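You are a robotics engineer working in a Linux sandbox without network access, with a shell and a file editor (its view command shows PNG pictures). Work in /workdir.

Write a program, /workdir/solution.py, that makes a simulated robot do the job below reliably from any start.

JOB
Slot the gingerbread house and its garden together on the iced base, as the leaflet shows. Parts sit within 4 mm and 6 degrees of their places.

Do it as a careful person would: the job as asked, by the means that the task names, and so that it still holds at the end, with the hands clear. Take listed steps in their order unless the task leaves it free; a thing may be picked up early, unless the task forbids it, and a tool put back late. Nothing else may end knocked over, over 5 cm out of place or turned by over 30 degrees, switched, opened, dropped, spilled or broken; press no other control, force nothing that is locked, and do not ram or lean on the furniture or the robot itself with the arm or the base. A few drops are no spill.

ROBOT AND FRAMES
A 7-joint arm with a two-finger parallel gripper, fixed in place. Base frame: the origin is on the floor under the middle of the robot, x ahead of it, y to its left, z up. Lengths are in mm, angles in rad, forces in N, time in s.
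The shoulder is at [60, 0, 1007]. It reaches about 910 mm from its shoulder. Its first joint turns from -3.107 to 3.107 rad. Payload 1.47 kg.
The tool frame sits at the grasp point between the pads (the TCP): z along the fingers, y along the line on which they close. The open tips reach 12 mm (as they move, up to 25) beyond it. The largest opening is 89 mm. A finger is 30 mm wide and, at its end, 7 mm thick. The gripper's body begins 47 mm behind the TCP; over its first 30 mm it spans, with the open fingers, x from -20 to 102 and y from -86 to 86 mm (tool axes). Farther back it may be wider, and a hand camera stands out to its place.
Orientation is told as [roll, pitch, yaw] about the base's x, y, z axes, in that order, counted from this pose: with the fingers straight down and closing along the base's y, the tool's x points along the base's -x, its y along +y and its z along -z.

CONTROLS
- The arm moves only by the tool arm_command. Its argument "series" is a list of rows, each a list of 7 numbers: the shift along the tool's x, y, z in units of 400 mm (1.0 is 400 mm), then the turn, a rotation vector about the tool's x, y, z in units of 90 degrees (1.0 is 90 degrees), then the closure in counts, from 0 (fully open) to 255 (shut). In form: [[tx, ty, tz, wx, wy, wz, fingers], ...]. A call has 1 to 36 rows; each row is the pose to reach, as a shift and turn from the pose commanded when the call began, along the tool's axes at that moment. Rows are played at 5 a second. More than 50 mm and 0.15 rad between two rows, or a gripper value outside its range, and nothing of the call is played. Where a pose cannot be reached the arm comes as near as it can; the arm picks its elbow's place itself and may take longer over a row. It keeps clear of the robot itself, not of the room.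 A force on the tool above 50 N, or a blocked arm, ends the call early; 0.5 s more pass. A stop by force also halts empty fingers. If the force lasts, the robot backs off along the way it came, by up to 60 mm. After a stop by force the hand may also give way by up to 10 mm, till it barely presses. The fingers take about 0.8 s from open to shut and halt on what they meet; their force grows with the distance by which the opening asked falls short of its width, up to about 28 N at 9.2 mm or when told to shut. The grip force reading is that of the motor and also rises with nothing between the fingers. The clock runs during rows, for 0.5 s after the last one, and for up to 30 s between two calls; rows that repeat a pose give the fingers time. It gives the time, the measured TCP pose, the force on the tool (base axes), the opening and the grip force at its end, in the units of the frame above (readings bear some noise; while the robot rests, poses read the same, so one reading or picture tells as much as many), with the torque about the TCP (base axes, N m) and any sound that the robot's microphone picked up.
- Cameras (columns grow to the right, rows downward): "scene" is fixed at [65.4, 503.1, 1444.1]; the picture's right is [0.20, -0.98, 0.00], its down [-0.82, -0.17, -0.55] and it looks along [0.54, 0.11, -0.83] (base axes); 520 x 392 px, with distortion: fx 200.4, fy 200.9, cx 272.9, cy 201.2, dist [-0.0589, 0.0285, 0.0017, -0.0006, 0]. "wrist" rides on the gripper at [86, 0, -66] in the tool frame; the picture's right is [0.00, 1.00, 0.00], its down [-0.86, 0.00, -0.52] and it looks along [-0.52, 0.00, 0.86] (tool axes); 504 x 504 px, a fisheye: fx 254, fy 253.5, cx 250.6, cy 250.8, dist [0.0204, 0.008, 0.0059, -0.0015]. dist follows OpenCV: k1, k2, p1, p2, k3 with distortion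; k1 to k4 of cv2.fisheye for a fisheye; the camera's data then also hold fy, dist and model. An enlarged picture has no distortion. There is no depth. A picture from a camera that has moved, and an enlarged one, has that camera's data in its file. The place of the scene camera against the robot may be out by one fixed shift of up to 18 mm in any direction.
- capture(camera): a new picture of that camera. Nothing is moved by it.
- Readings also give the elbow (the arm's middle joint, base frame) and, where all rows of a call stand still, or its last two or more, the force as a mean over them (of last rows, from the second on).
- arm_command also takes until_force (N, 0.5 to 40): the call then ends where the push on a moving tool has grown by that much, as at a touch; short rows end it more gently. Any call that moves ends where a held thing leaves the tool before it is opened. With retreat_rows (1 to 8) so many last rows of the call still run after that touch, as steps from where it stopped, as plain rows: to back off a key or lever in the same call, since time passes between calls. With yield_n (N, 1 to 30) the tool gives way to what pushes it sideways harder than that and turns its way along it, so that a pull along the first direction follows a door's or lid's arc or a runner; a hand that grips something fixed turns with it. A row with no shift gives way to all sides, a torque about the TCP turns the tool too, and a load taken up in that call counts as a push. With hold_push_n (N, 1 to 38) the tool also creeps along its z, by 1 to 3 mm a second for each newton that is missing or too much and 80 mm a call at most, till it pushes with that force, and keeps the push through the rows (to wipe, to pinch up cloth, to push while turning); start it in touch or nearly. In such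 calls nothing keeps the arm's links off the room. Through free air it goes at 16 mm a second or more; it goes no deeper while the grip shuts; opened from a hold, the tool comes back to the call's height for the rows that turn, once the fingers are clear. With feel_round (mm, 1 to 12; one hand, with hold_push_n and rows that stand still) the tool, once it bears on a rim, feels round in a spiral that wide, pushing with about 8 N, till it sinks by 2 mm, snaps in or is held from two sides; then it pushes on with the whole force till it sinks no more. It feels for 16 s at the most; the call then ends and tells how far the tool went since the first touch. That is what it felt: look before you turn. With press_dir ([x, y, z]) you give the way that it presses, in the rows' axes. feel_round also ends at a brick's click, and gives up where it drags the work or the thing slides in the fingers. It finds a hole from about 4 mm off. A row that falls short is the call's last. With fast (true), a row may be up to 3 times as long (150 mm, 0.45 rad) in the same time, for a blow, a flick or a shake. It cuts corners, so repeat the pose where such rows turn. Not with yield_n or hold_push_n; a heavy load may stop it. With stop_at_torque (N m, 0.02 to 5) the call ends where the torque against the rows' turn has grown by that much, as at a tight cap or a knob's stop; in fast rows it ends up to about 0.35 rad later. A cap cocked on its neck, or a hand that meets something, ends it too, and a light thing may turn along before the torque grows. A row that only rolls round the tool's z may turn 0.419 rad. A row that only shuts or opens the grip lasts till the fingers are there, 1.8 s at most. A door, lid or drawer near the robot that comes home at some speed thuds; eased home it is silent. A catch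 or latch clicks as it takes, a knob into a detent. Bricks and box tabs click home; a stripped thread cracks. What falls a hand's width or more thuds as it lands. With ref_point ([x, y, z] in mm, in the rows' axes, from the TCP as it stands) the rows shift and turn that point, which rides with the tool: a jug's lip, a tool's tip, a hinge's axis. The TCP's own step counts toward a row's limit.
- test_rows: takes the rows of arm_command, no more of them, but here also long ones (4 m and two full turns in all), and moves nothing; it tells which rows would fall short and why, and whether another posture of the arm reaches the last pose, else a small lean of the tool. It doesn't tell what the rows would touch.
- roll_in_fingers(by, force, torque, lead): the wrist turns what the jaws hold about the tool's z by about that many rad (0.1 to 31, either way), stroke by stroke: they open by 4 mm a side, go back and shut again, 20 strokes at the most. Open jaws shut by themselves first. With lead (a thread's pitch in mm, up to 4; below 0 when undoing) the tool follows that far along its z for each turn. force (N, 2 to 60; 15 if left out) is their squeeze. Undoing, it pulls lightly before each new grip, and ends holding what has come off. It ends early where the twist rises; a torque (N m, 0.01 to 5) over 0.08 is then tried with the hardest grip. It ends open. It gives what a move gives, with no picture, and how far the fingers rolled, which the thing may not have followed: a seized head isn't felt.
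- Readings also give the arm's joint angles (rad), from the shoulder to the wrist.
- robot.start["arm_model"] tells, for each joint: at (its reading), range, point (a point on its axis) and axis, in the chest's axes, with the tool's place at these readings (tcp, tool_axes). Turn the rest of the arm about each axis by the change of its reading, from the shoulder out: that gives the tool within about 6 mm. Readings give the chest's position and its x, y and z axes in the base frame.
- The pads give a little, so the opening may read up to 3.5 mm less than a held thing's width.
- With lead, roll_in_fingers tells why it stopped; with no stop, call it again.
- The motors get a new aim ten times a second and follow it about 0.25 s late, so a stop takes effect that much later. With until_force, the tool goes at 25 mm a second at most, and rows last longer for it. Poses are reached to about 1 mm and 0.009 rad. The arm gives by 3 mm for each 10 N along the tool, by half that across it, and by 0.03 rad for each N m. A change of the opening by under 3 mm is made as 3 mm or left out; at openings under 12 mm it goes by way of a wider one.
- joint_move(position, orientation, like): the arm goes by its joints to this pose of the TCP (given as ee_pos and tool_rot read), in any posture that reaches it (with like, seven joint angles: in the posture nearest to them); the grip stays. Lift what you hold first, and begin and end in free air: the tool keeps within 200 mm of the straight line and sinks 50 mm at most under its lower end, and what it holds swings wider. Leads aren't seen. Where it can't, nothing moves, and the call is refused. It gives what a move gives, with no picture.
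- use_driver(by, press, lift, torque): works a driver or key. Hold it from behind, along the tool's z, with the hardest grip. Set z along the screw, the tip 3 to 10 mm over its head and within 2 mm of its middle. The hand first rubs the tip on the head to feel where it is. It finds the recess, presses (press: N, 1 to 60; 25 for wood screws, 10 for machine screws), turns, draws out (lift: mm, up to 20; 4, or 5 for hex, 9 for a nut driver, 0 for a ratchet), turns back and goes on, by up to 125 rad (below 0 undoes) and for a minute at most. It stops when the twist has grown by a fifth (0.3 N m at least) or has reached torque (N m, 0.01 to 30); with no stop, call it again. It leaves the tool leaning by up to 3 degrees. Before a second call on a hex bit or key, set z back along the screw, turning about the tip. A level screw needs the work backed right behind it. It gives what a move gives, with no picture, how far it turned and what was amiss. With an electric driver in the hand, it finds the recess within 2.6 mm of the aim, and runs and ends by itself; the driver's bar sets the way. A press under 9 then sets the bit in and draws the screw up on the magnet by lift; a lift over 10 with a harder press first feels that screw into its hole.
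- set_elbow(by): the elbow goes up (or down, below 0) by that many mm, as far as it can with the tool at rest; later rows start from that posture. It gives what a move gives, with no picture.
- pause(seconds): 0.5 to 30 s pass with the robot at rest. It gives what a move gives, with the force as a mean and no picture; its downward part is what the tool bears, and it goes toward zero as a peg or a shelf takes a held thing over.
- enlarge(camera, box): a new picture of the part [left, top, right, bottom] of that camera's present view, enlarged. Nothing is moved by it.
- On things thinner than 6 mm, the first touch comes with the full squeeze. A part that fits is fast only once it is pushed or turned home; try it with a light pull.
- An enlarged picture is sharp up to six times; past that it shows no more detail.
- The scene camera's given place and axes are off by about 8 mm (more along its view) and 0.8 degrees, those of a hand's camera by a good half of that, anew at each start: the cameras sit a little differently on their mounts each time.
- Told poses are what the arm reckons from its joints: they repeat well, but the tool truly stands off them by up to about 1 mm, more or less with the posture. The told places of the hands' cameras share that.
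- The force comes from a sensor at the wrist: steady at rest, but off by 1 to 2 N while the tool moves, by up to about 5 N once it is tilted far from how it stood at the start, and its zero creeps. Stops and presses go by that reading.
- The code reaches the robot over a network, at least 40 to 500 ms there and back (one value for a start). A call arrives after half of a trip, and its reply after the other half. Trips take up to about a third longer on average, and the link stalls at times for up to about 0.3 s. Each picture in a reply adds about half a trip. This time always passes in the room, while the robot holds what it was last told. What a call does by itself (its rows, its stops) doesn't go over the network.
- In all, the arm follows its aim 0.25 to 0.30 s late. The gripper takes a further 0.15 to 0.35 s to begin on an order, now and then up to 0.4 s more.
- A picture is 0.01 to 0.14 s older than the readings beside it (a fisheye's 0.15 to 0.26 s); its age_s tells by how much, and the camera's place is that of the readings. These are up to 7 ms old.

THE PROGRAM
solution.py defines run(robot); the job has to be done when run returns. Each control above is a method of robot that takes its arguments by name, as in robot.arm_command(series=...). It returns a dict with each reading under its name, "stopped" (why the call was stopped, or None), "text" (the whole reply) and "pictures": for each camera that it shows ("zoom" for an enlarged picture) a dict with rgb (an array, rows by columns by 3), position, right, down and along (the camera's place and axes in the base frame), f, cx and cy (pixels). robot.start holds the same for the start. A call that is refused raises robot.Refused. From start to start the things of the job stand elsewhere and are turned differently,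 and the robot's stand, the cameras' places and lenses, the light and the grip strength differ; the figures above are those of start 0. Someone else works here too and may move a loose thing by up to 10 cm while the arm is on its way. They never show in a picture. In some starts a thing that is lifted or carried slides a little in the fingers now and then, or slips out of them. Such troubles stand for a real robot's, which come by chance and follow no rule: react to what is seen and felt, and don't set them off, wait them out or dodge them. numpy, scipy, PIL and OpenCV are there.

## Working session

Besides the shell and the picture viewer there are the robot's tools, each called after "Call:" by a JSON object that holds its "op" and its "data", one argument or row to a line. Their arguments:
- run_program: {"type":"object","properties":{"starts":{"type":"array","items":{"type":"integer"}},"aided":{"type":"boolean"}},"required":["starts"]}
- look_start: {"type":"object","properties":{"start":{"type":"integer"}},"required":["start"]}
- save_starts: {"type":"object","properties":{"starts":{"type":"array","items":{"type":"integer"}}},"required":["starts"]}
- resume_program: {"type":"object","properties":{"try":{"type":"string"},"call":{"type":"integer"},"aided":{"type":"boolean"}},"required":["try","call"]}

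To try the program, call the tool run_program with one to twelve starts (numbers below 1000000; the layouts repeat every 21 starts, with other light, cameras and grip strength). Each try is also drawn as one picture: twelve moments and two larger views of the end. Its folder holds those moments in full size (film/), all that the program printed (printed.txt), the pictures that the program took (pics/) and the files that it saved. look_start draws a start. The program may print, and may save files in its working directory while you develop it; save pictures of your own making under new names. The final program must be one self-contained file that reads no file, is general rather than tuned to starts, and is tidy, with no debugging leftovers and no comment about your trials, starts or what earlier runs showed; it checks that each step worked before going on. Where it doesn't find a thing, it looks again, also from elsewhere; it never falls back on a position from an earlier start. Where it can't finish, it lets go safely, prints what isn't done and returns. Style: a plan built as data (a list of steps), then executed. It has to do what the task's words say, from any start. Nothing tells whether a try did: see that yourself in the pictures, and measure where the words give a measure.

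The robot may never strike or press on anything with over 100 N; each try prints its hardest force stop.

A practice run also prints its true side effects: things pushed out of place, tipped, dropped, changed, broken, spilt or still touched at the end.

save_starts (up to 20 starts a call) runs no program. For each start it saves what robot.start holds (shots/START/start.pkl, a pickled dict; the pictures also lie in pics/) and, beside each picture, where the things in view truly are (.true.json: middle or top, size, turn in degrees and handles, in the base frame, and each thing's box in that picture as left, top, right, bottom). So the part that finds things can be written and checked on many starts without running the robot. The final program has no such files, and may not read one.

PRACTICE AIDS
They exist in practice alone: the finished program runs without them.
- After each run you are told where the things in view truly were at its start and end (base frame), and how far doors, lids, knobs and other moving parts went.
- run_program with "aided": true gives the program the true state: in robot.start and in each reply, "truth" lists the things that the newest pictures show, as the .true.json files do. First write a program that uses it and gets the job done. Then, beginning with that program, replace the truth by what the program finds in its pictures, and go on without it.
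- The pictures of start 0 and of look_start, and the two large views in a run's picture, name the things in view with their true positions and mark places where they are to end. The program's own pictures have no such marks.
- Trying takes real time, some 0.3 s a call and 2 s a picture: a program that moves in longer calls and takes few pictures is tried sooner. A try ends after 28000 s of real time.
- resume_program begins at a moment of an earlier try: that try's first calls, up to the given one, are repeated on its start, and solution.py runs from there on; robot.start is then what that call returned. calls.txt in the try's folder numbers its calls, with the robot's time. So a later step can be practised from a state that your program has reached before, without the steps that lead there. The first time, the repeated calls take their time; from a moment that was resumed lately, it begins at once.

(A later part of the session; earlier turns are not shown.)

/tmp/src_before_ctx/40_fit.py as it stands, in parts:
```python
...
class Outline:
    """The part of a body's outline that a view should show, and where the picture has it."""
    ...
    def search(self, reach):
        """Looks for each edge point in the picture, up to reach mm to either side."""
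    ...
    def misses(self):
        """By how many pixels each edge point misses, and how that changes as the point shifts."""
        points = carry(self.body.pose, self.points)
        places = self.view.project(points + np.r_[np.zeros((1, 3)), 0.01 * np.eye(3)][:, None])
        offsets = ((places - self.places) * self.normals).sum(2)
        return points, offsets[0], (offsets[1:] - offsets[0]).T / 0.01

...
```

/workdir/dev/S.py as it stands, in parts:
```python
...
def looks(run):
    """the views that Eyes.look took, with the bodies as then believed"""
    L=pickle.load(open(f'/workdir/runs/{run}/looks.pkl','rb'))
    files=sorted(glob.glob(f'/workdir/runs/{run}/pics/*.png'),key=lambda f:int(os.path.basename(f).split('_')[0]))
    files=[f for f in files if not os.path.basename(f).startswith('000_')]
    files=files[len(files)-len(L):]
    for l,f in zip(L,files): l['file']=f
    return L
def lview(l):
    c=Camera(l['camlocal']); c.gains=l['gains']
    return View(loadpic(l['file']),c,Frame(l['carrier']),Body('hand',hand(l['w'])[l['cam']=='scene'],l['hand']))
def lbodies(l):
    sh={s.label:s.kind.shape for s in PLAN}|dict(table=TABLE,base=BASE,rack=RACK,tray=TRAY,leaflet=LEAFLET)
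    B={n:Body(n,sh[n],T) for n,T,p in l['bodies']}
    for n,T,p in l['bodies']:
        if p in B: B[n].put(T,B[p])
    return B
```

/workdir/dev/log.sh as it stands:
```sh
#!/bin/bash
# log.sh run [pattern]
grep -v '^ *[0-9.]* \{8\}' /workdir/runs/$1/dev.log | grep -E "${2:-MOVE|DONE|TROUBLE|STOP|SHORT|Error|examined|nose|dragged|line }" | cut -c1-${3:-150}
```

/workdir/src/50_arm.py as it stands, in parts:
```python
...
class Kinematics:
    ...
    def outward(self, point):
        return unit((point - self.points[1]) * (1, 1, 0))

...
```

```bash
cd /workdir; ls runs | tail -20; dev/log.sh 025_start8 "MOVE|held|PROBE|examined|closed" 190 | head -120
```

```text
015_start4
015_start5
015_start8
016_start0
016_start2
016_start4
016_start5
017_start2
018_start2
019_start2
020_start0
020_start4
020_start5
020_start8
021_start0
022_start4
023_start4
024_start0
025_start0
025_start8
  65.0 MOVE left side wall
  91.7   closed 5.2 F 26.3 joints [ 0.77  0.93  0.43  1.15 -0.66  1.36 -0.85]
  98.5   held [-0.73  0.64 26.81  0.34 -0.34  0.07] IH [-0.1 -0.4 -0.  -0.1  0.   0.1] w 5.2 TRUE [ 1.2  0.  -2.1] yaw -0.5 tilt 0
 102.2   held [-0.27  0.51 13.14  0.12  0.12  0.02] IH [-0.3  0.4 -0.  -0.1  0.  -0. ] w 5.2 TRUE [ 2.  -1.4 -2.1] yaw -0.4 tilt 0
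 106.4   PROBE [0. 0.] at [-0.03  0.06  8.42 -0.37 -0.22 -0.04] F [-0.53 -0.35  2.3 ] end 2.5
 108.0   held [-1.01  0.18 13.36  0.11  0.09 -0.08] IH [-0.6  0.6 -0.  -0.   0.  -0.1] w 5.2 TRUE [ 2.8 -1.2 -2.1] yaw -0.4 tilt 0
 113.2   PROBE [-1.1  0. ] at [-0.93  0.02  7.97 -0.1  -0.37 -0.04] F [-0.14  0.48  3.3 ] end 2.5
 114.8   held [ 1.18 -0.3   7.87 -0.04 -0.19  0.03] IH [ 1.5  0.5 -3.9 -0.  -0.3 -0. ] w 5.2 TRUE [ 0.9 -0.8  2. ] yaw -0.4 tilt 0
 123.1   PROBE [-1.8  0. ] at [-1.79  0.1   4.93 -0.04 -0.07  0.03] F [0.65 0.52 2.1 ] end -2.5
 125.0   held [-1.01 -0.14 12.64 -0.03 -0.25 -0.02] IH [ 1.5  0.6 -3.9 -0.  -0.3 -0.1] w 5.2 TRUE [ 0.3 -1.2  1.5] yaw -0.4 tilt 0
 133.7   PROBE [ 0.  -0.8] at [ 0.24 -0.6   4.06  0.19  0.04 -0.05] F [-0.44  0.08  1.6 ] end 2.5
 135.7   held [-0.45 -0.64 12.39  0.25  0.23 -0.07] IH [ 1.5  0.6 -3.9  0.1 -0.3 -0.1] w 5.2 TRUE [ 0.1 -1.2  1.9] yaw -0.4 tilt 1
 150.0   PROBE [-1.2 -0.7] at [-1.07 -0.64 -3.03 -0.02 -0.11  0.07] F [0.14 0.02 0.1 ] end -2.5
 155.8   examined True [ 0.  -0.8 -1.4 -0.4 -0.  -0. ] TRUE [-1.4 -1.2 -0.6] yaw -0.4 tilt 0
 155.8 MOVE right side wall
 172.1   closed 5.2 F 25.9 joints [0.86 0.8  0.15 1.39 0.28 0.84 1.78]
 179.7   held [-1.24 -1.57 26.87 -0.32  0.11 -0.14] IH [ 0.  -0.4  0.  -0.1  0.   0.1] w 4.9 TRUE [-1.9  0.2 -2. ] yaw -0.3 tilt 0
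 183.8   held [ 0.43 -0.28 12.97 -0.14 -0.26  0.33] IH [ 0.  -0.3  0.  -0.  -0.   0.1] w 4.9 TRUE [-1.5  0.1 -1.5] yaw 0.2 tilt 0
 192.6   PROBE [0. 0.] at [ 0.36 -0.16  9.04 -0.24  0.02  0.03] F [0.76 0.17 2.3 ] end -2.5
 194.2   held [-0.48  0.02 13.19 -0.23 -0.15 -0.  ] IH [ 0.  -0.4  0.  -0.1 -0.   0.1] w 4.9 TRUE [-2.  -0.4 -2.1] yaw -0.5 tilt 0
 198.3   PROBE [0.3 0.5] at [ 0.07  0.94  8.88  0.15  0.25 -0.03] F [0.04 0.22 1.6 ] end -2.5
 199.9   held [ 0.18 -0.19 12.99 -0.2  -0.02  0.01] IH [-0.  -0.4  0.  -0.1  0.   0.1] w 4.9 TRUE [-2.2  0.5 -2. ] yaw -0.5 tilt 0
 204.7   PROBE [1.4 0.1] at [ 1.34 -0.23  8.5  -0.2   0.03 -0.05] F [ 0.44 -0.08  1.5 ] end -2.5
 206.3   held [ 1.62 -0.03 12.9   0.12  0.12  0.01] IH [-0.1 -0.4 -0.  -0.   0.   0.1] w 4.9 TRUE [-2.4 -0.  -2.2] yaw -0.4 tilt 1
 210.3   PROBE [1.5 0.6] at [1.56 1.01 8.62 0.12 0.23 0.13] F [ 0.58 -0.06  1.3 ] end -2.5
 211.9   held [ 1.35  0.11 12.52  0.02 -0.29 -0.01] IH [-0.2 -0.4 -0.  -0.   0.   0.1] w 4.9 TRUE [-2.4 -0.3 -2.3] yaw -0.5 tilt 0
 220.4   PROBE [2.2 0. ] at [2.62 0.55 4.49 0.18 0.   0.05] F [ 2.58 -0.09  1.4 ] end -2.5
 222.4   held [ 1.25 -0.27 11.89  0.16  0.28 -0.  ] IH [-0.5  0.  -0.   0.   0.   0. ] w 4.9 TRUE [-2.4  0.2 -1.8] yaw -0.4 tilt 1
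 233.8   PROBE [ 3.1 -0.2] at [ 3.01 -0.21  0.76  0.22  0.17 -0.02] F [-0.44  0.09  1.5 ] end 2.5
 240.2   examined True [ 0.2  0.3 -1.6  0.8 -0.4  0.5] TRUE [ 0.6 -0.1 -0.4] yaw -0.9 tilt 0
 240.2 MOVE door
 255.1   closed 6.1 F 27.2 joints [ 0.57  0.44  0.58  2.1  -0.38  0.7  -0.74]
 261.6   held [ 0.78 -1.44 25.24  0.18  0.12 -0.  ] IH [ 1.5  0.   0.  -0.  -0.  -0. ] w 6.1 TRUE [-1.3 -0.6 -1.5] yaw 0.6 tilt 0
 265.3   held [ 0.24 -0.39 12.8  -0.28 -0.1   0.03] IH [ 1.5 -0.2  0.  -0.  -0.   0. ] w 6.1 TRUE [-1.3  0.1 -2.2] yaw 0.5 tilt 0
 278.3   PROBE [0. 0.] at [ 0.6   0.    0.    0.   -0.04 -0.14] F [-0.22 -0.46  1.2 ] end 0.6
 284.4   examined True [-0.7 -0.3 -1.7 -0.9  1.8 -1. ] TRUE [-0.9  0.8 -0.8] yaw 0.5 tilt 0
 284.4 MOVE back gable
 299.5   closed 5.5 F 26.5 joints [ 0.83  0.89 -0.02  1.13  0.21  1.08  1.71]
 309.5   held [-0.96  0.7  78.63 -0.09 -0.22 -0.04] IH [ 0.  -0.1  0.  -0.1  0.   0.1] w 5.5 TRUE [ 0.4  0.2 -1.9] yaw -0.4 tilt 0
 320.1   held [-0.98 -0.27 12.77  0.12  0.55  0.39] IH [ 0.2 -0.1  0.  -0.  -0.   0. ] w 5.5 TRUE [ 1.  -0.6 -1.8] yaw 0.1 tilt 0
 333.3   PROBE [0. 0.] at [ 0.31 -0.28  0.04 -0.11  0.03  0.03] F [-0.12 -0.16  1.  ] end -1.6
 339.1   examined True [ 0.1  0.9 -1.4  0.7 -0.2  0.1] TRUE [ 0.9  0.  -0.7] yaw 0.5 tilt 0
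 339.1 MOVE front gable
 355.1   closed 5.5 F 27.2 joints [0.8  1.01 0.22 1.02 0.37 0.97 1.71]
 365.9   held [-0.62 -0.71 79.33  0.18 -0.24  0.08] IH [-0.2  0.1  0.  -0.1  0.   0. ] w 5.5 TRUE [-0.  -0.1 -2.4] yaw -0.5 tilt 0
 376.5   held [-0.42 -0.08 12.91 -0.16  0.21  0.21] IH [-0.2  0.1  0.  -0.   0.   0. ] w 5.5 TRUE [ 0.  0. -2.] yaw 0.3 tilt 0
 389.6   PROBE [0. 0.] at [-0.1   0.08  0.1   0.03  0.09  0.21] F [-0.02  0.14  0.6 ] end -0.9
 395.2   examined True [-0.1  0.2 -1.2  0.3  0.3  0.1] TRUE [ 1.2 -0.1 -0.9] yaw 0.5 tilt 0
 395.2 MOVE snowman
 418.1   closed 21.5 F 21.2 joints [-0.07  0.48 -0.13  1.92  0.08  0.75  1.9 ]
 427.6   held [-0.25  2.17 26.48  0.06  0.72 -0.07] IH [-0.4  0.4 -0.  -0.4 -0.2 -0.1] w 21.5 
 431.3   held [ 0.27  0.44 13.1   0.01 -0.05 -0.17] IH [-0.5  0.4 -0.  -0.5 -0.2 -0.1] w 21.5 
 440.9   PROBE [0. 0.] at [ 0.14  0.29  1.3   0.01 -0.05 -0.17] F [ 0.04 -0.28  1.  ] end -0.5
 448.4   examined True [-0.9 -0.4  0.2 -0.1  0.8 -0.2] 
 448.4 MOVE left roof panel
 463.4   closed 17.7 F 9.7 joints [-0.01  1.01  0.21  1.02 -0.2   1.14 -0.58]
 469.6   held [ 0.24 -0.23 27.86 -4.03  2.19 -0.95] IH [-0.5 -0.  -0.  -2.3 -3.9 -1.1] w 17.7 TRUE [ 0.3  1.5 -1.3] yaw 1.9 tilt 40
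 473.9   held [ 0.45  0.17 16.28 -0.37  0.26 -0.62] IH [-0.5  0.  -0.  -2.4 -4.1 -1.2] w 17.7 TRUE [-0.5  0.7 -1.4] yaw 2.3 tilt 43
 486.7   PROBE [0. 0.] at [-0.18 -0.19 -1.41 -0.03  0.07  0.13] F [-0.52 -0.11  0.69] end 0.0
 493.0   examined True [-0.3 -0.2 -2.5  0.2  0.4 -0. ] TRUE [-0.5  0.4  0.6] yaw -0.5 tilt 40
 493.0 MOVE right roof panel
 508.3   closed 17.7 F 6.9 joints [-0.03  1.15 -0.16  0.87  0.7   0.89  1.89]
 513.8   held [-0.02  0.97 27.94  2.36 -2.72 -2.11] IH [ 1.7  0.4  0.  -2.9 -2.2 -2.3] w 17.1 TRUE [-0.7 -1.8 -2.6] yaw 3.3 tilt 40
 518.1   held [-0.12 -0.07 16.56 -0.06 -0.14 -0.14] IH [ 1.7  0.5 -0.  -3.  -2.3 -2.4] w 17.1 TRUE [-0.7 -1.8 -2.6] yaw 2.7 tilt 43
 528.8   PROBE [0. 0.] at [0.15 0.3  0.   0.17 0.15 0.09] F [-0.29 -0.16  0.93] end 0.0
 544.1   examined True [ 1.3 -0.4 -1.1  0.   1.  -0.3] TRUE [-0.7  0.2 -0.8] yaw -0.1 tilt 40
 544.1 MOVE chimney
 559.4   closed 30.4 F 6.1 joints [-0.    0.71 -0.18  1.55  0.15  0.9  -1.02]
 565.3   held [ 0.75  2.76 23.8  -0.75  0.15  0.29] IH [-1.1  0.  -0.   0.1 -0.4  0. ] w 30.4 
 569.4   held [ 0.2   0.01 11.67  0.02  0.06 -0.11] IH [-1.1 -0.  -0.   0.  -0.5  0.2] w 30.4 
 578.5   PROBE [0. 0.] at [-0.05  0.35  2.07  0.19 -0.28 -0.11] F [-0.3 -0.4  0.8] end 0.0
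 585.7   examined True [ 0.4 -2.9 -0.8 -0.2  0.2 -0.3] 
 585.7 MOVE left dark tree half
 603.2   closed 4.9 F 26.7 joints [ 0.86  0.73  0.27  1.54 -0.22  0.92 -0.93]
 609.3   held [-0.51 -0.85 25.87  0.02 -0.1   0.11] IH [-0.1 -0.4 -0.   0.  -0.   0. ] w 4.9 TRUE [-0.8  0.9 -1.3] yaw 0.5 tilt 0
 613.4   held [ 0.16  1.92 13.48  0.03 -0.15  0.05] IH [-0.   0.8 -0.   0.  -0.  -0. ] w 4.9 TRUE [-0.7 -0.8 -1.9] yaw 0.5 tilt 0
 617.8   PROBE [0. 0.] at [-0.11  0.05  9.48 -0.09  0.25  0.05] F [ 0.15 -0.62  2.1 ] end -0.2
 619.4   held [-0.31 -0.03 13.88 -0.15  0.29  0.06] IH [-0.   0.7 -0.  -0.  -0.  -0. ] w 4.9 TRUE [-0.6 -0.6 -1.4] yaw 0.5 tilt 0
 625.2   PROBE [ 0.8 -0.1] at [ 0.74 -0.05  9.09 -0.03 -0.05  0.23] F [ 0.11 -0.84  3.9 ] end 0.0
 626.8   held [ 3.76 -0.86  9.53  0.   -0.86 -0.27] IH [ 1.7 -0.2 -3.3  0.  -0.9  0. ] w 4.9 TRUE [-2.2  0.5  1. ] yaw -0.2 tilt 0
 637.2   PROBE [-0.9 -0.3] at [-0.83 -0.68  5.21  0.17 -0.12 -0.05] F [ 0.19 -3.03 10.4 ] end -0.7
 639.0   held [-0.03 -0.53 12.5   0.18 -0.23  0.02] IH [ 2.1 -0.2 -3.3  0.  -0.9  0. ] w 4.9 TRUE [-2.7  0.7  1.9] yaw -0.4 tilt 1
 645.5   PROBE [ 0.7 -0.9] at [ 0.12 -1.39  5.5   0.24 -0.17  0.02] F [ 0.32 -0.24  1.6 ] end -1.3
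 647.4   held [ 0.37 -0.59 12.42  0.19 -0.21 -0.  ] IH [ 2.1 -0.2 -3.3  0.  -0.9  0. ] w 4.9 TRUE [-2.2  0.2  0.9] yaw -0.4 tilt 1
 656.0   PROBE [ 1.2 -0.9] at [ 0.59 -0.63  5.72  0.19 -0.21 -0.  ] F [ 0.13 -0.48  1.7 ] end -0.8
 657.8   held [ 1.52 -0.57 11.9   0.03 -0.19  0.02] IH [ 2.1 -0.2 -3.3  0.  -0.9  0. ] w 4.9 TRUE [-2.7  0.8  1.6] yaw -0.5 tilt 1
 668.2   PROBE [ 1.8 -0.9] at [ 1.57 -0.86 -2.8   0.03 -0.19  0.02] F [-0.16  0.12  0.5 ] end 0.7
 674.2   examined True [ 0.7 -0.4 -1.9 -0.7 -1.3  1.3] TRUE [-1.2 -0.4  0. ] yaw -1.7 tilt 0
 674.2 MOVE right dark tree half
 688.2   closed 4.9 F 26.3 joints [ 0.86  0.88  0.45  1.33 -0.4   1.02 -0.76]
 699.2   held [-0.69 -0.62 25.88  0.28 -0.07  0.11] IH [-0.2 -0.4 -0.   0.  -0.   0. ] w 4.9 TRUE [ 0.8  0.5 -1.7] yaw 0.5 tilt 0
 703.2   held [ 0.12 -0.1  12.46  0.2  -0.08 -0.37] IH [-0.1 -0.4 -0.   0.  -0.   0. ] w 4.9 TRUE [ 0.2  0.1 -2.1] yaw -0.0 tilt 0
 714.7   PROBE [0. 0.] at [ 0.16 -0.18  0.37 -0.14  0.04 -0.09] F [0.24 0.32 1.2 ] end -0.7
 720.6   examined True [ 1.6  1.2 -1.4  0.8 -0.8  1.7] TRUE [-1.  -1.2 -0.5] yaw -2.1 tilt 0
 720.6 MOVE left light tree half
 736.6   closed 5.2 F 26.8 joints [ 0.81  0.65  0.24  1.66 -0.2   0.85  2.13]
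 743.4   held [-1.23  0.88 82.67 -0.01 -0.15 -0.06] IH [ 0.6  0.6  0.  -0.1  0.  -0.1] w 4.9 TRUE [ 0.3  1.3 -2.1] yaw 0.6 tilt 0
 754.7   held [-0.14  0.52 12.73 -0.   -0.18  0.  ] IH [ 0.7  0.6  0.  -0.1  0.  -0.1] w 4.9 TRUE [ 0.8  1.5 -1.6] yaw -0.4 tilt 0
 764.6   PROBE [0. 0.] at [-0.01 -0.01 -0.02  0.11  0.16  0.12] F [-0.56 -0.07  0.8 ] end -0.1
 770.9   examined True [ 0.5  0.5 -1.1 -0.  -0.1 -1.7] TRUE [ 1.   0.  -0.8] yaw 1.2 tilt 0
 770.9 MOVE right light tree half
 785.6   closed 5.2 F 26.6 joints [ 0.54  0.61  0.42  1.78 -0.33  0.82  2.12]
 793.9   held [ 0.1  -1.3  84.16  0.34  0.08 -0.04] IH [-0.6  0.6 -0.  -0.1  0.  -0.1] w 5.2 TRUE [ 0.6  1.2 -1.9] yaw 0.6 tilt 0
 804.7   held [ 2.31  0.52 13.24 -0.25 -0.02  0.27] IH [-2.4 -0.2 -0.   0.1 -0.   0. ] w 5.2 TRUE [-1.1 -0.2 -2. ] yaw 0.2 tilt 0
 811.9   PROBE [0. 0.] at [ 0.24  0.09  9.21 -0.19  0.04 -0.01] F [-0.46  0.23  3.5 ] end -0.7
 813.5   held [ 0.28 -0.49 13.04  0.18 -0.39 -0.01] IH [-2.5 -0.3 -0.  -0.  -0.   0. ] w 5.2 TRUE [-0.9  0.3 -2.4] yaw -0.4 tilt 0
 819.1   PROBE [-0.3 -0.4] at [-0.16 -0.42  8.64  0.29  0.01 -0.01] F [-1.12  0.35  4.7 ] end -0.8
 820.7   held [-0.47 -0.04 13.13  0.32  0.12 -0.01] IH [-2.5 -0.3 -0.  -0.  -0.   0. ] w 5.2 TRUE [-1.3  0.4 -2. ] yaw -0.4 tilt 0
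 827.2   PROBE [-0.6  0.6] at [-0.11  0.66  8.84  0.15 -0.11  0.16] F [-0.64 -0.02  2.1 ] end -0.6
 828.8   held [-0.65  1.2  12.73 -0.11  0.36 -0.25] IH [-2.5 -0.2 -0.   0.  -0.   0. ] w 5.2 TRUE [-1.3  0.4 -1.7] yaw -0.2 tilt 0
 840.3   PROBE [1.4 0. ] at [ 1.28 -0.45  0.01 -0.16  0.18  0.04] F [-0.14  0.48  0.9 ] end 0.4
 846.8   examined True [-1.3 -1.3 -0.8 -0.4  0.9  0.9] TRUE [ 0.8  1.4 -1.1] yaw -1.3 tilt 0
 846.8 MOVE left candy cane
 863.7   closed 8.1 F 27.8 joints [-0.36  0.77  0.45  1.42 -0.16  1.16 -2.29]
 874.5   held [-2.94 -1.44 25.3  -0.34  0.14  0.05] IH [-0.2 -0.3 -0.  -0.  -0.   0. ] w 8.1 TRUE [ 0.3 -0.4  0.2] yaw -0.4 tilt 3
 878.8   held [ 0.22  0.25 13.28  0.34 -0.09  0.02] IH [-0.2 -0.1 -0.  -0.  -0.   0. ] w 8.1 TRUE [ 0.6 -0.3 -0.5] yaw -0.4 tilt 3
 888.9   PROBE [0. 0.] at [-0.39 -0.54  8.12 -0.17  0.08 -0.06] F [0.12 0.16 1.5 ] end -0.1
 890.5   held [-0.25  0.49 12.47 -0.07  0.07 -0.05] IH [-0.2 -0.2 -0.  -0.  -0.   0. ] w 8.1 TRUE [ 0.3 -0.2  0.2] yaw -0.4 tilt 3
 895.8   PROBE [0.3 0.1] at [ 0.3  -0.49  7.88 -0.18  0.13 -0.03] F [0.4  0.19 3.6 ] end 0.0
 897.4   held [ 0.96  0.44 12.24  0.2  -0.38 -0.03] IH [-0.2 -0.2 -0.  -0.  -0.   0. ] w 8.1 TRUE [ 0.7  0.2 -0.5] yaw -0.3 tilt 4
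```

```bash
cd /workdir; cat dev/t11.py mont.py; python3 - <<'E'
import cv2,numpy as np
ims=[cv2.imread(f'/workdir/shots/{k}/pics/000_scene.png') for k in range(11)]
ims=[cv2.resize(i,(416,314)) for i in ims]+[np.zeros((314,416,3),np.uint8)]
cv2.imwrite('/tmp/all.jpg',np.vstack([np.hstack(ims[4*r:4*r+4]) for r in range(3)]))
E
```

```text
exec(open('/workdir/dev/S.py').read())
run='025_start8'; L=looks(run); ims=[]
for k,l in enumerate(L):
    if l['cam']=='wrist' and any(abs(l['t']-t)<0.2 for t in (874.5,878.8,1103.6,1221.6,1298.5)):
        v,B=lview(l),lbodies(l); c=B['left candy cane']; T0=c.pose; res=[]
        for p in (-4,0,4):
            h=Frame(T0@shift(9,0,54)); c.put(T0,h); H0=h.local; h.local=H0@turn(Y,p*DEG)
            f=Fit([v],[c],{h:freedom((1.5,.4,.02),(.15,3,.15))},list(B.values()),2.5,{h:H0})
            res.append((f.support(c)[0],c.pose,f)); print(l['t'],p,np.round(f.support(c),2),between(T0,c.pose)*[1,1,1,57,57,57])
        _,T,f=max(res,key=lambda r:r[0]); c.put(T)
        im=draw(v,f.outlines,2)
        u=2*v.project(carry(T,[(0,0,0),(0,0,45)])); m=u.mean(0); h=220
        ims.append(cv2.getRectSubPix(im,(300,2*h),tuple(map(float,m))))
cv2.imwrite('/workdir/v/a.png',np.hstack(ims[:6]))
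import sys,cv2,numpy as np
def mont(files,out,cols=2,scale=1.0):
    ims=[cv2.imread(f) if isinstance(f,str) else f for f in files]
    ims=[cv2.resize(i,None,fx=scale,fy=scale,interpolation=cv2.INTER_CUBIC if scale>1 else cv2.INTER_AREA) for i in ims]
    h=max(i.shape[0] for i in ims); w=max(i.shape[1] for i in ims)
    rows=(len(ims)+cols-1)//cols
    M=np.zeros((rows*h,cols*w,3),np.uint8)
    for k,i in enumerate(ims):
        M[k//cols*h:k//cols*h+i.shape[0],k%cols*w:k%cols*w+i.shape[1]]=i
    cv2.imwrite(out,M)
if __name__=='__main__':
    mont(sys.argv[4:],sys.argv[1],int(sys.argv[2]),float(sys.argv[3]))
```

View /tmp/all.jpg

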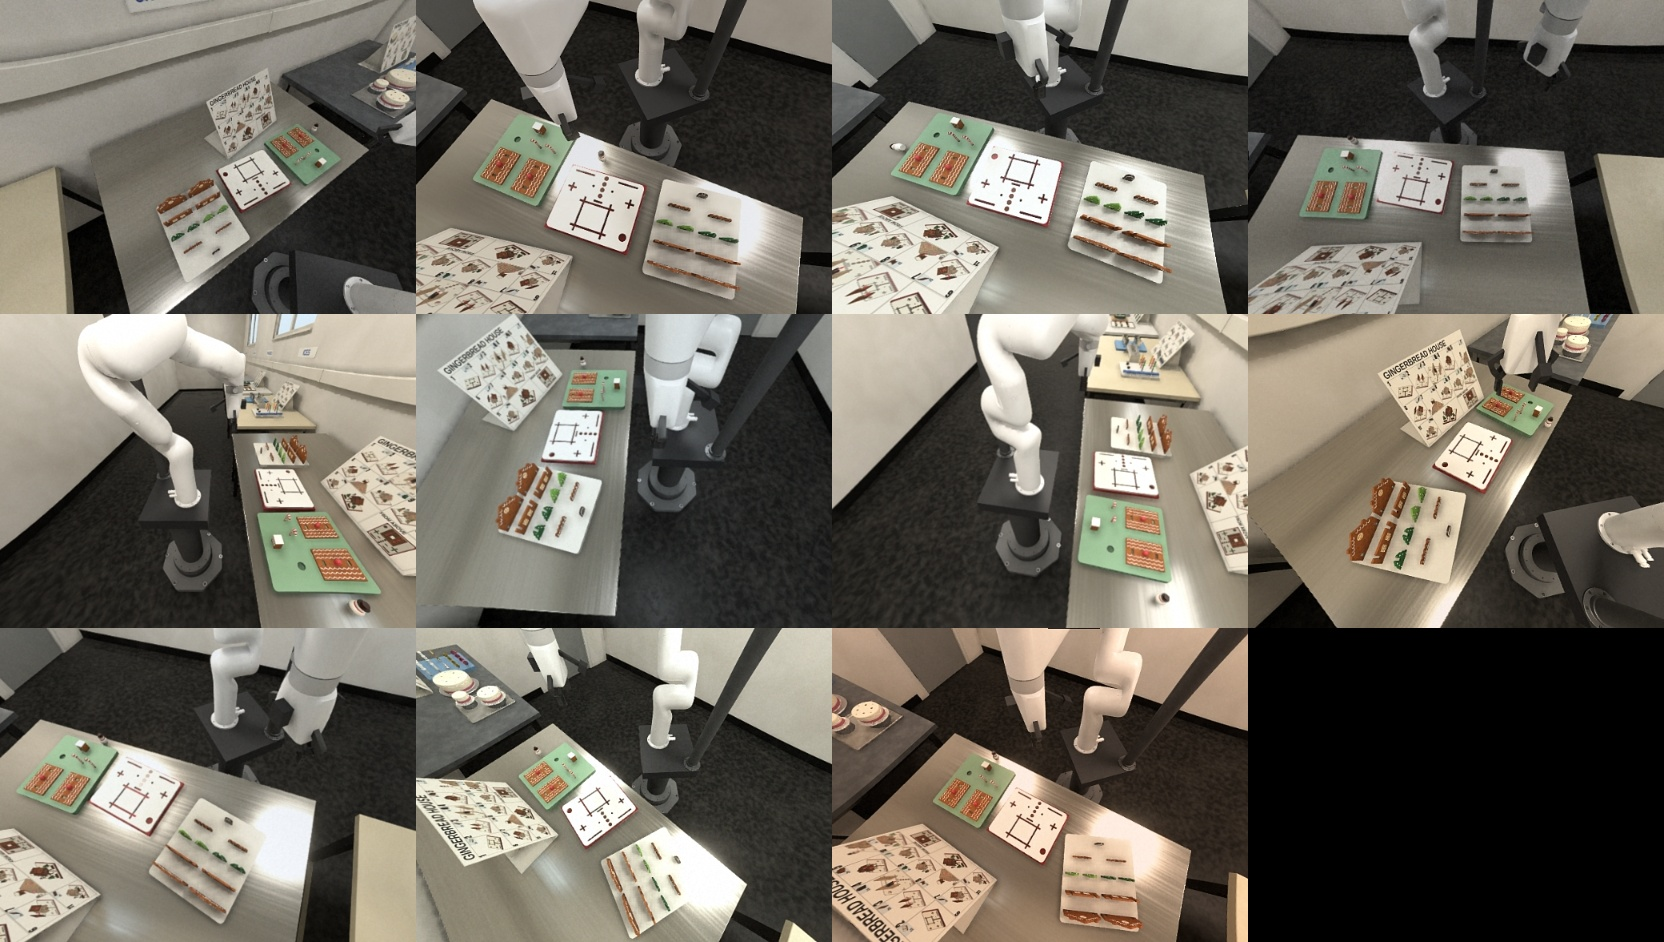

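```bash
cd /workdir; ls runs/025_start0 | grep -v '^fit' ; ls runs/025_start0/film; ls runs/025_start0/pics | tail -5; awk '$1>=783 && $1<=806' runs/025_start8/dev.log | cut -c1-200
```

```text
calls.txt
dev.log
film
film.png
looks.pkl
pics
printed.txt
solution.py
states.pkl
00_0s.png
01_30s.png
02_71s.png
03_105s.png
04_158s.png
05_196s.png
06_274s.png
07_354s.png
08_492s.png
09_607s.png
10_793s.png
11_808s.png
451_scene.png
452_wrist.json
452_wrist.png
453_zoom.json
453_zoom.png
 784.4   guarded True None [0.4, -0.2, 0.2]
 785.6   closed 5.2 F 26.6 joints [ 0.54  0.61  0.42  1.78 -0.33  0.82  2.12]
 787.8   route [  0.  -0. 110.] [  0.   0. 110.] 0.5s
 793.9   fit108 0.7s base 612/0.61 right_light_tree_half 207/0.71 right_side_wall 27/0.96 door 0/0.00 front_gable 12/0.72 right_dark_tree_half 96/0.43
 793.9         Camera [ 0.9  -0.21 -0.25  0.    0.    0.  ] 
 793.9         base [ 0.26 -0.03 -0.19 -0.01 -0.03 -0.07] 
 793.9         Hold [ 0.38  0.45 -2.27 -0.14 -0.05 -0.08] IH [ 0.38  0.45 -2.27 -0.14 -0.05 -0.08] sd [0.2  0.1  0.38 0.11 0.27 0.14]
 793.9   fit109 0.3s base 332/0.80 right_light_tree_half 87/0.61 right_side_wall 0/0.00 door 0/0.00 front_gable 0/0.00 right_dark_tree_half 70/0.59
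 793.9         base [-0.01 -0.11 -0.16  0.   -0.04  0.02] 
 793.9         Hold [-0.6   0.55 -0.   -0.11  0.   -0.1 ] IH [-0.6   0.55 -0.   -0.11  0.   -0.1 ] sd [0.26 0.11 0.02 0.11 0.02 0.14]
 793.9         right side wall [0. 0. 0. 0. 0. 0.] 
 793.9   held [ 0.1  -1.3  84.16  0.34  0.08 -0.04] IH [-0.6  0.6 -0.  -0.1  0.  -0.1] w 5.2 TRUE [ 0.6  1.2 -1.9] yaw 0.6 tilt 0
 797.1   settle [ 0.26  0.16 70.82  0.06 -0.04  0.13]
 804.7   guarded True [ 0.24 -0.12 13.12  0.06 -0.04  0.13] [-0.1, -0.1, 0.2]
 804.7   fit110 0.3s base 217/0.97 right_light_tree_half 67/0.54 right_side_wall 0/0.00 door 0/0.00 front_gable 7/0.71 right_dark_tree_half 45/0.40
 804.7         base [-0.27  0.03  0.17 -0.01  0.08  0.03] 
 804.7         Hold [-1.78 -0.78 -0.    0.16 -0.    0.12] IH [-2.38 -0.22 -0.    0.06 -0.    0.02] sd [0.43 0.12 0.02 0.12 0.02 0.14]
 804.7         right side wall [0. 0. 0. 0. 0. 0.] 
 804.7   held [ 2.31  0.52 13.24 -0.25 -0.02  0.27] IH [-2.4 -0.2 -0.   0.1 -0.   0. ] w 5.2 TRUE [-1.1 -0.2 -2. ] yaw 0.2 tilt 0
```

```bash
cd /workdir; grep -E "fit0(1[5-9]|2[0-2]|8[5-9]|9[0-2])" runs/025_start8/dev.log | cut -c1-140; python3 mont.py v/a.png 3 1.2 runs/025_start8/fit{109,110,016,017,089,090}.jpg
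```

```text
  86.8   fit015 0.4s rack 36/0.77 left_side_wall 232/0.97 right_side_wall 81/0.98 back_gable 53/0.33 front_gable 53/0.81 left_dark_tree_half
  98.5   fit016 0.6s base 1862/0.86 left_side_wall 210/0.61
  98.5   fit017 0.3s base 1045/0.98 left_side_wall 79/0.54
 102.2   fit018 0.3s base 935/0.99 left_side_wall 85/0.58
 108.0   fit019 0.3s base 944/0.98 left_side_wall 86/0.59
 114.8   fit020 0.6s base 1678/0.83 left_side_wall 229/0.66
 114.8   fit021 0.3s base 930/0.98 left_side_wall 95/0.66
 125.0   fit022 0.3s base 939/0.99 left_side_wall 92/0.63
 613.4   fit085 0.4s base 273/0.98 left_dark_tree_half 39/0.47 left_side_wall 0/0.00 door 0/0.00 front_gable 5/0.79 snowman 17/0.85
 619.4   fit086 0.4s base 272/0.98 left_dark_tree_half 42/0.50 left_side_wall 0/0.00 door 0/0.00 front_gable 5/0.74 snowman 17/0.78
 626.8   fit087 0.8s base 496/0.87 left_dark_tree_half 55/0.51 left_side_wall 0/0.00 door 0/0.00 front_gable 5/0.75 snowman 170/0.85
 626.8   fit088 0.4s base 286/0.98 left_dark_tree_half 38/0.52 left_side_wall 0/0.00 door 0/0.00 front_gable 5/0.76 snowman 5/0.22
 639.0   fit089 0.4s base 269/0.98 left_dark_tree_half 34/0.48 left_side_wall 0/0.00 door 0/0.00 front_gable 4/0.71 snowman 18/0.86
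 647.4   fit090 0.8s base 482/0.86 left_dark_tree_half 57/0.54 left_side_wall 0/0.00 door 0/0.00 front_gable 5/0.72 snowman 170/0.86
 647.4   fit091 0.4s base 272/0.97 left_dark_tree_half 37/0.53 left_side_wall 0/0.00 door 0/0.00 front_gable 5/0.72 snowman 19/0.86
 657.8   fit092 0.4s base 272/0.98 left_dark_tree_half 37/0.53 left_side_wall 0/0.00 door 0/0.00 front_gable 5/0.75 snowman 18/0.80
```

View /workdir/v/a.png

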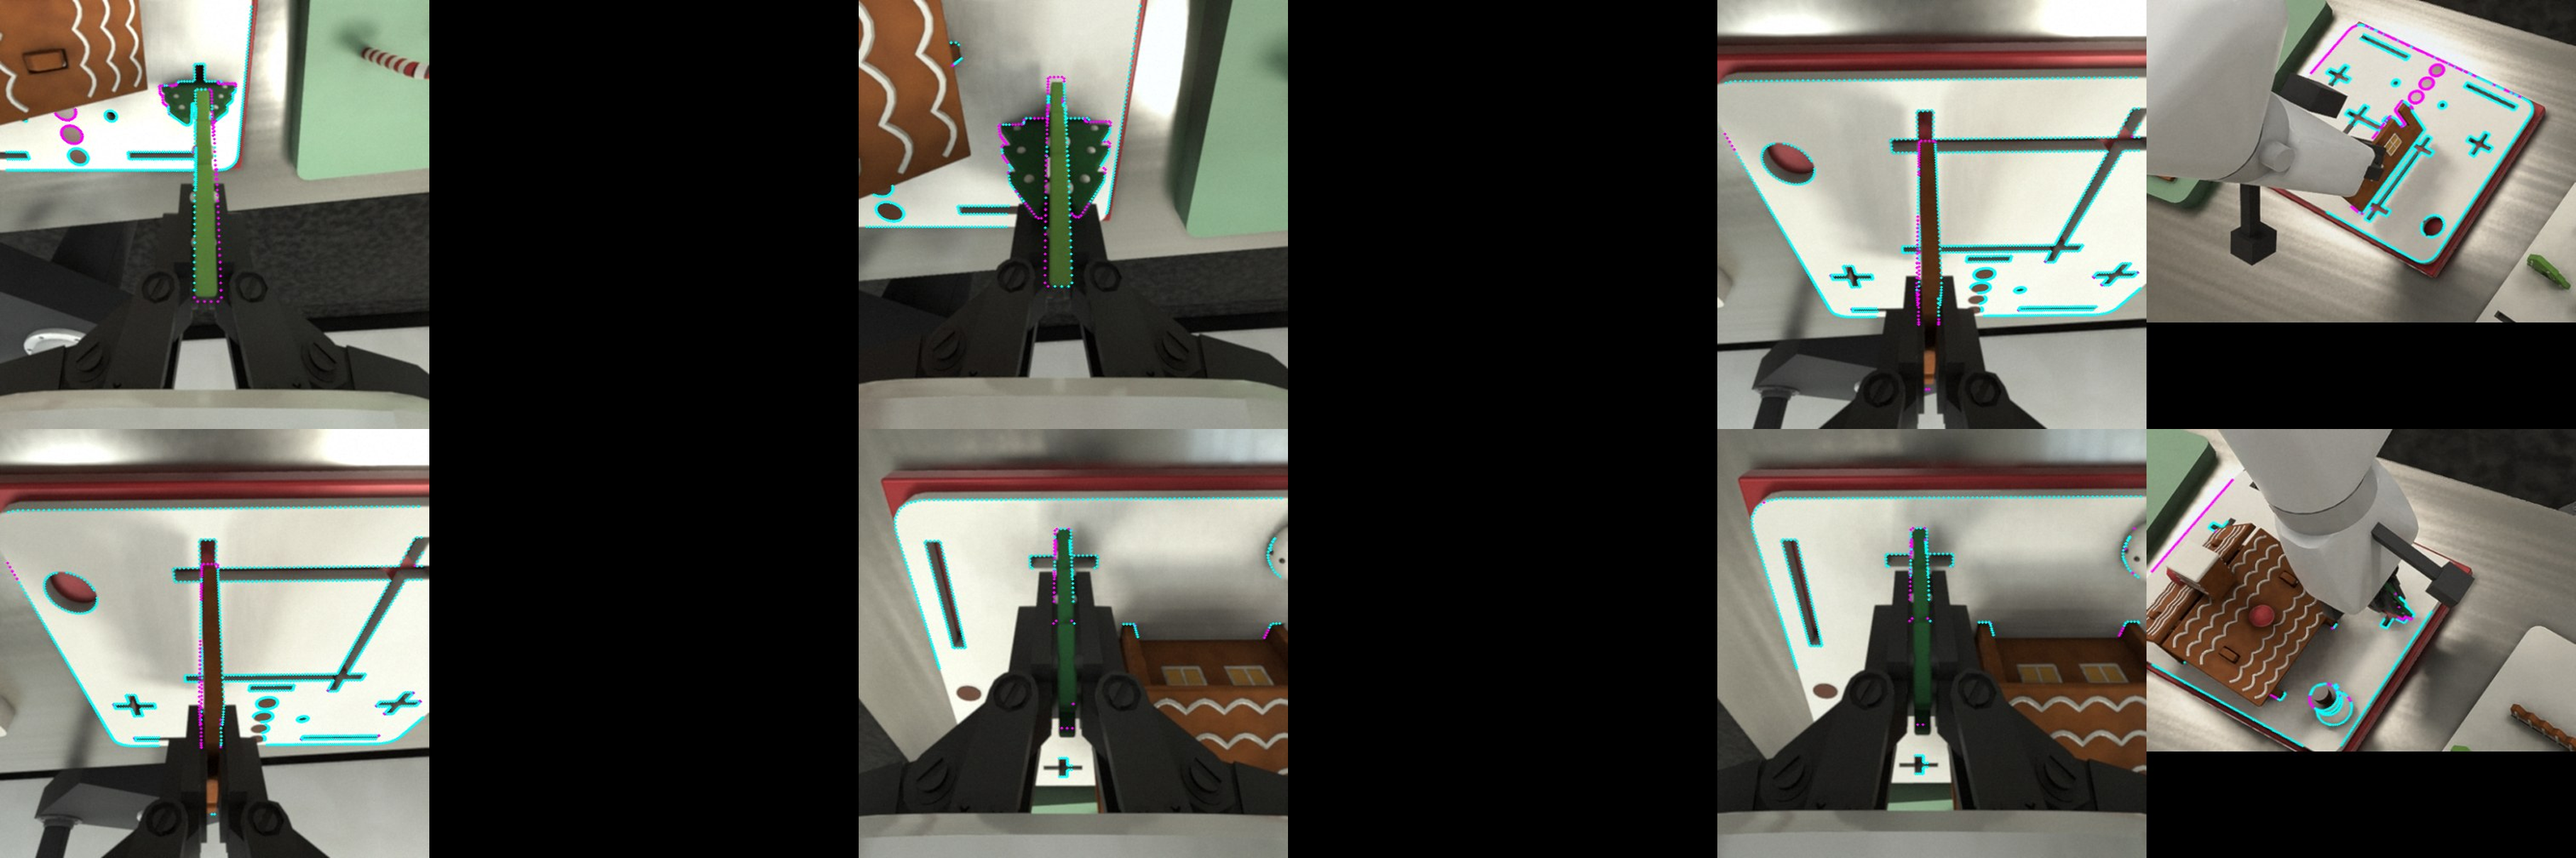

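```bash
cd /workdir; cat > dev/t12.py <<'E'
exec(open('/workdir/dev/S.py').read())
for run in ('025_start8','025_start0','020_start4'):
  L=looks(run); seen={}
  for k,l in enumerate(L):
    held=[n for n,T,p in l['bodies'] if p=='held']
    if l['cam']=='wrist' and held and l['w']<7 and seen.get(held[0],0)<2:
        seen[held[0]]=seen.get(held[0],0)+1
        v,B=lview(l),lbodies(l); c=B[held[0]]
        o=Outline(v,c,list(B.values()))
        if len(o.points)<5: continue
        o.search(1.5); pts,m,sl=o.misses(); mm=-m/o.scales
        r=[]
        for s in (1,-1):
            sel=(o.outward[:,1]*s>0.9)&(o.weights>0.5)
            r.append((np.median(mm[sel]) if sel.sum()>3 else np.nan,sel.sum()))
        print(run,l['t'],held[0],'w',l['w'],np.round(r,2).ravel(),'thick %.2f'%(6+r[0][0]+r[1][0]),'y %.2f'%((r[0][0]-r[1][0])/2))
E
python3 dev/t12.py 2>&1 | cut -c1-130
```

```text
025_start8 98.5 left side wall w 5 [-0.48 55.   -0.35 62.  ] thick 5.16 y -0.07
025_start8 102.2 left side wall w 5 [ 0.01 55.   -0.94 69.  ] thick 5.07 y 0.47
025_start8 179.7 right side wall w 5 [-0.57 41.   -0.57 54.  ] thick 4.86 y -0.00
025_start8 183.8 right side wall w 5 [-0.79 59.   -0.01 53.  ] thick 5.20 y -0.39
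025_start8 261.6 door w 6 [-0.09  9.   -0.6  10.  ] thick 5.31 y 0.25
025_start8 265.3 door w 6 [nan  0. nan  3.] thick nan y nan
025_start8 309.5 back gable w 6 [-0.57 52.   -0.2  49.  ] thick 5.23 y -0.19
025_start8 320.1 back gable w 6 [-0.62 47.    0.09 44.  ] thick 5.47 y -0.35
025_start8 365.9 front gable w 6 [-0.5  70.   -0.06 51.  ] thick 5.44 y -0.22
025_start8 376.5 front gable w 6 [-0.44 31.   -0.04 24.  ] thick 5.51 y -0.20
025_start8 609.3 left dark tree half w 5 [-0.45 35.   -0.85 33.  ] thick 4.69 y 0.20
025_start8 613.4 left dark tree half w 5 [-0.03 36.   -1.31 33.  ] thick 4.66 y 0.64
025_start8 699.2 right dark tree half w 5 [-0.44 37.   -0.99 32.  ] thick 4.57 y 0.27
025_start8 703.2 right dark tree half w 5 [ 0.03 36.   -1.42 22.  ] thick 4.62 y 0.72
025_start8 743.4 left light tree half w 5 [-0.74 69.   -0.32 56.  ] thick 4.94 y -0.21
025_start8 754.7 left light tree half w 5 [ 0.01 56.   -0.97 49.  ] thick 5.05 y 0.49
025_start8 793.9 right light tree half w 5 [-0.7  69.   -0.19 55.  ] thick 5.11 y -0.26
025_start8 804.7 right light tree half w 5 [-0.03 62.   -0.86 52.  ] thick 5.11 y 0.42
025_start0 115.0 left side wall w 5 [-0.88 46.   -0.03 45.  ] thick 5.09 y -0.43
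025_start0 119.6 left side wall w 5 [-0.82 46.   -0.01 45.  ] thick 5.17 y -0.40
025_start0 168.4 right side wall w 6 [-0.46 46.    0.26 45.  ] thick 5.80 y -0.36
025_start0 173.2 right side wall w 6 [-0.24 46.   -0.   45.  ] thick 5.76 y -0.12
025_start0 224.1 door w 6 [0.01 9.   0.17 9.  ] thick 6.18 y -0.08
025_start0 228.5 door w 6 [0.79 5.    nan 0.  ] thick nan y nan
025_start0 286.6 back gable w 6 [-0.2  54.    0.31 32.  ] thick 6.11 y -0.26
025_start0 298.5 back gable w 6 [-0.43 32.    0.02 31.  ] thick 5.60 y -0.22
025_start0 338.8 front gable w 6 [ 0.21 47.   -0.62 69.  ] thick 5.58 y 0.42
025_start0 354.4 front gable w 6 [-0.17 38.   -0.07 42.  ] thick 5.76 y -0.05
025_start0 684.0 left dark tree half w 6 [-0.63 36.    0.25 36.  ] thick 5.61 y -0.44
025_start0 689.1 left dark tree half w 6 [-0.24 37.   -0.26 34.  ] thick 5.50 y 0.01
025_start0 735.8 right dark tree half w 6 [-0.58 37.    0.25 37.  ] thick 5.67 y -0.42
025_start0 740.9 right dark tree half w 6 [-0.13 37.   -0.25 33.  ] thick 5.62 y 0.06
020_start4 123.0 left side wall w 5 [-0.37 56.   -0.24 78.  ] thick 5.39 y -0.06
020_start4 126.6 left side wall w 5 [ 0.02 54.   -0.6  76.  ] thick 5.41 y 0.31
020_start4 165.4 right side wall w 6 [-0.4  56.   -0.16 79.  ] thick 5.43 y -0.12
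020_start4 169.3 right side wall w 6 [-0.06 54.   -0.61 77.  ] thick 5.34 y 0.27
020_start4 224.2 door w 6 [-0.09 10.   -0.36 10.  ] thick 5.55 y 0.14
020_start4 227.9 door w 6 [0.99 6.    nan 0.  ] thick nan y nan
020_start4 263.5 back gable w 5 [-0.03 58.   -0.48 45.  ] thick 5.49 y 0.22
020_start4 267.6 back gable w 5 [ 0.03 58.   -0.44 42.  ] thick 5.59 y 0.24
020_start4 318.8 front gable w 5 [-0.58 55.   -0.09 78.  ] thick 5.33 y -0.25
020_start4 322.4 front gable w 5 [ 0.06 46.   -0.74 78.  ] thick 5.31 y 0.40
020_start4 564.7 left dark tree half w 5 [-0.4 35.  -0.5 33. ] thick 5.10 y 0.05
020_start4 568.6 left dark tree half w 5 [-0.11 36.   -0.8  32.  ] thick 5.09 y 0.35
020_start4 605.7 right dark tree half w 5 [-0.57 29.   -0.45 30.  ] thick 4.97 y -0.06
020_start4 609.4 right dark tree half w 5 [-0.9  29.   -0.05 32.  ] thick 5.05 y -0.43
020_start4 653.3 left light tree half w 5 [-0.3  49.   -0.44 80.  ] thick 5.26 y 0.07
020_start4 657.1 left light tree half w 5 [-0.77 50.   -0.01 79.  ] thick 5.22 y -0.38
020_start4 725.3 right light tree half w 6 [-0.13 52.   -0.22 80.  ] thick 5.65 y 0.04
020_start4 729.5 right light tree half w 6 [-0.39 50.   -0.03 80.  ] thick 5.57 y -0.18
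```

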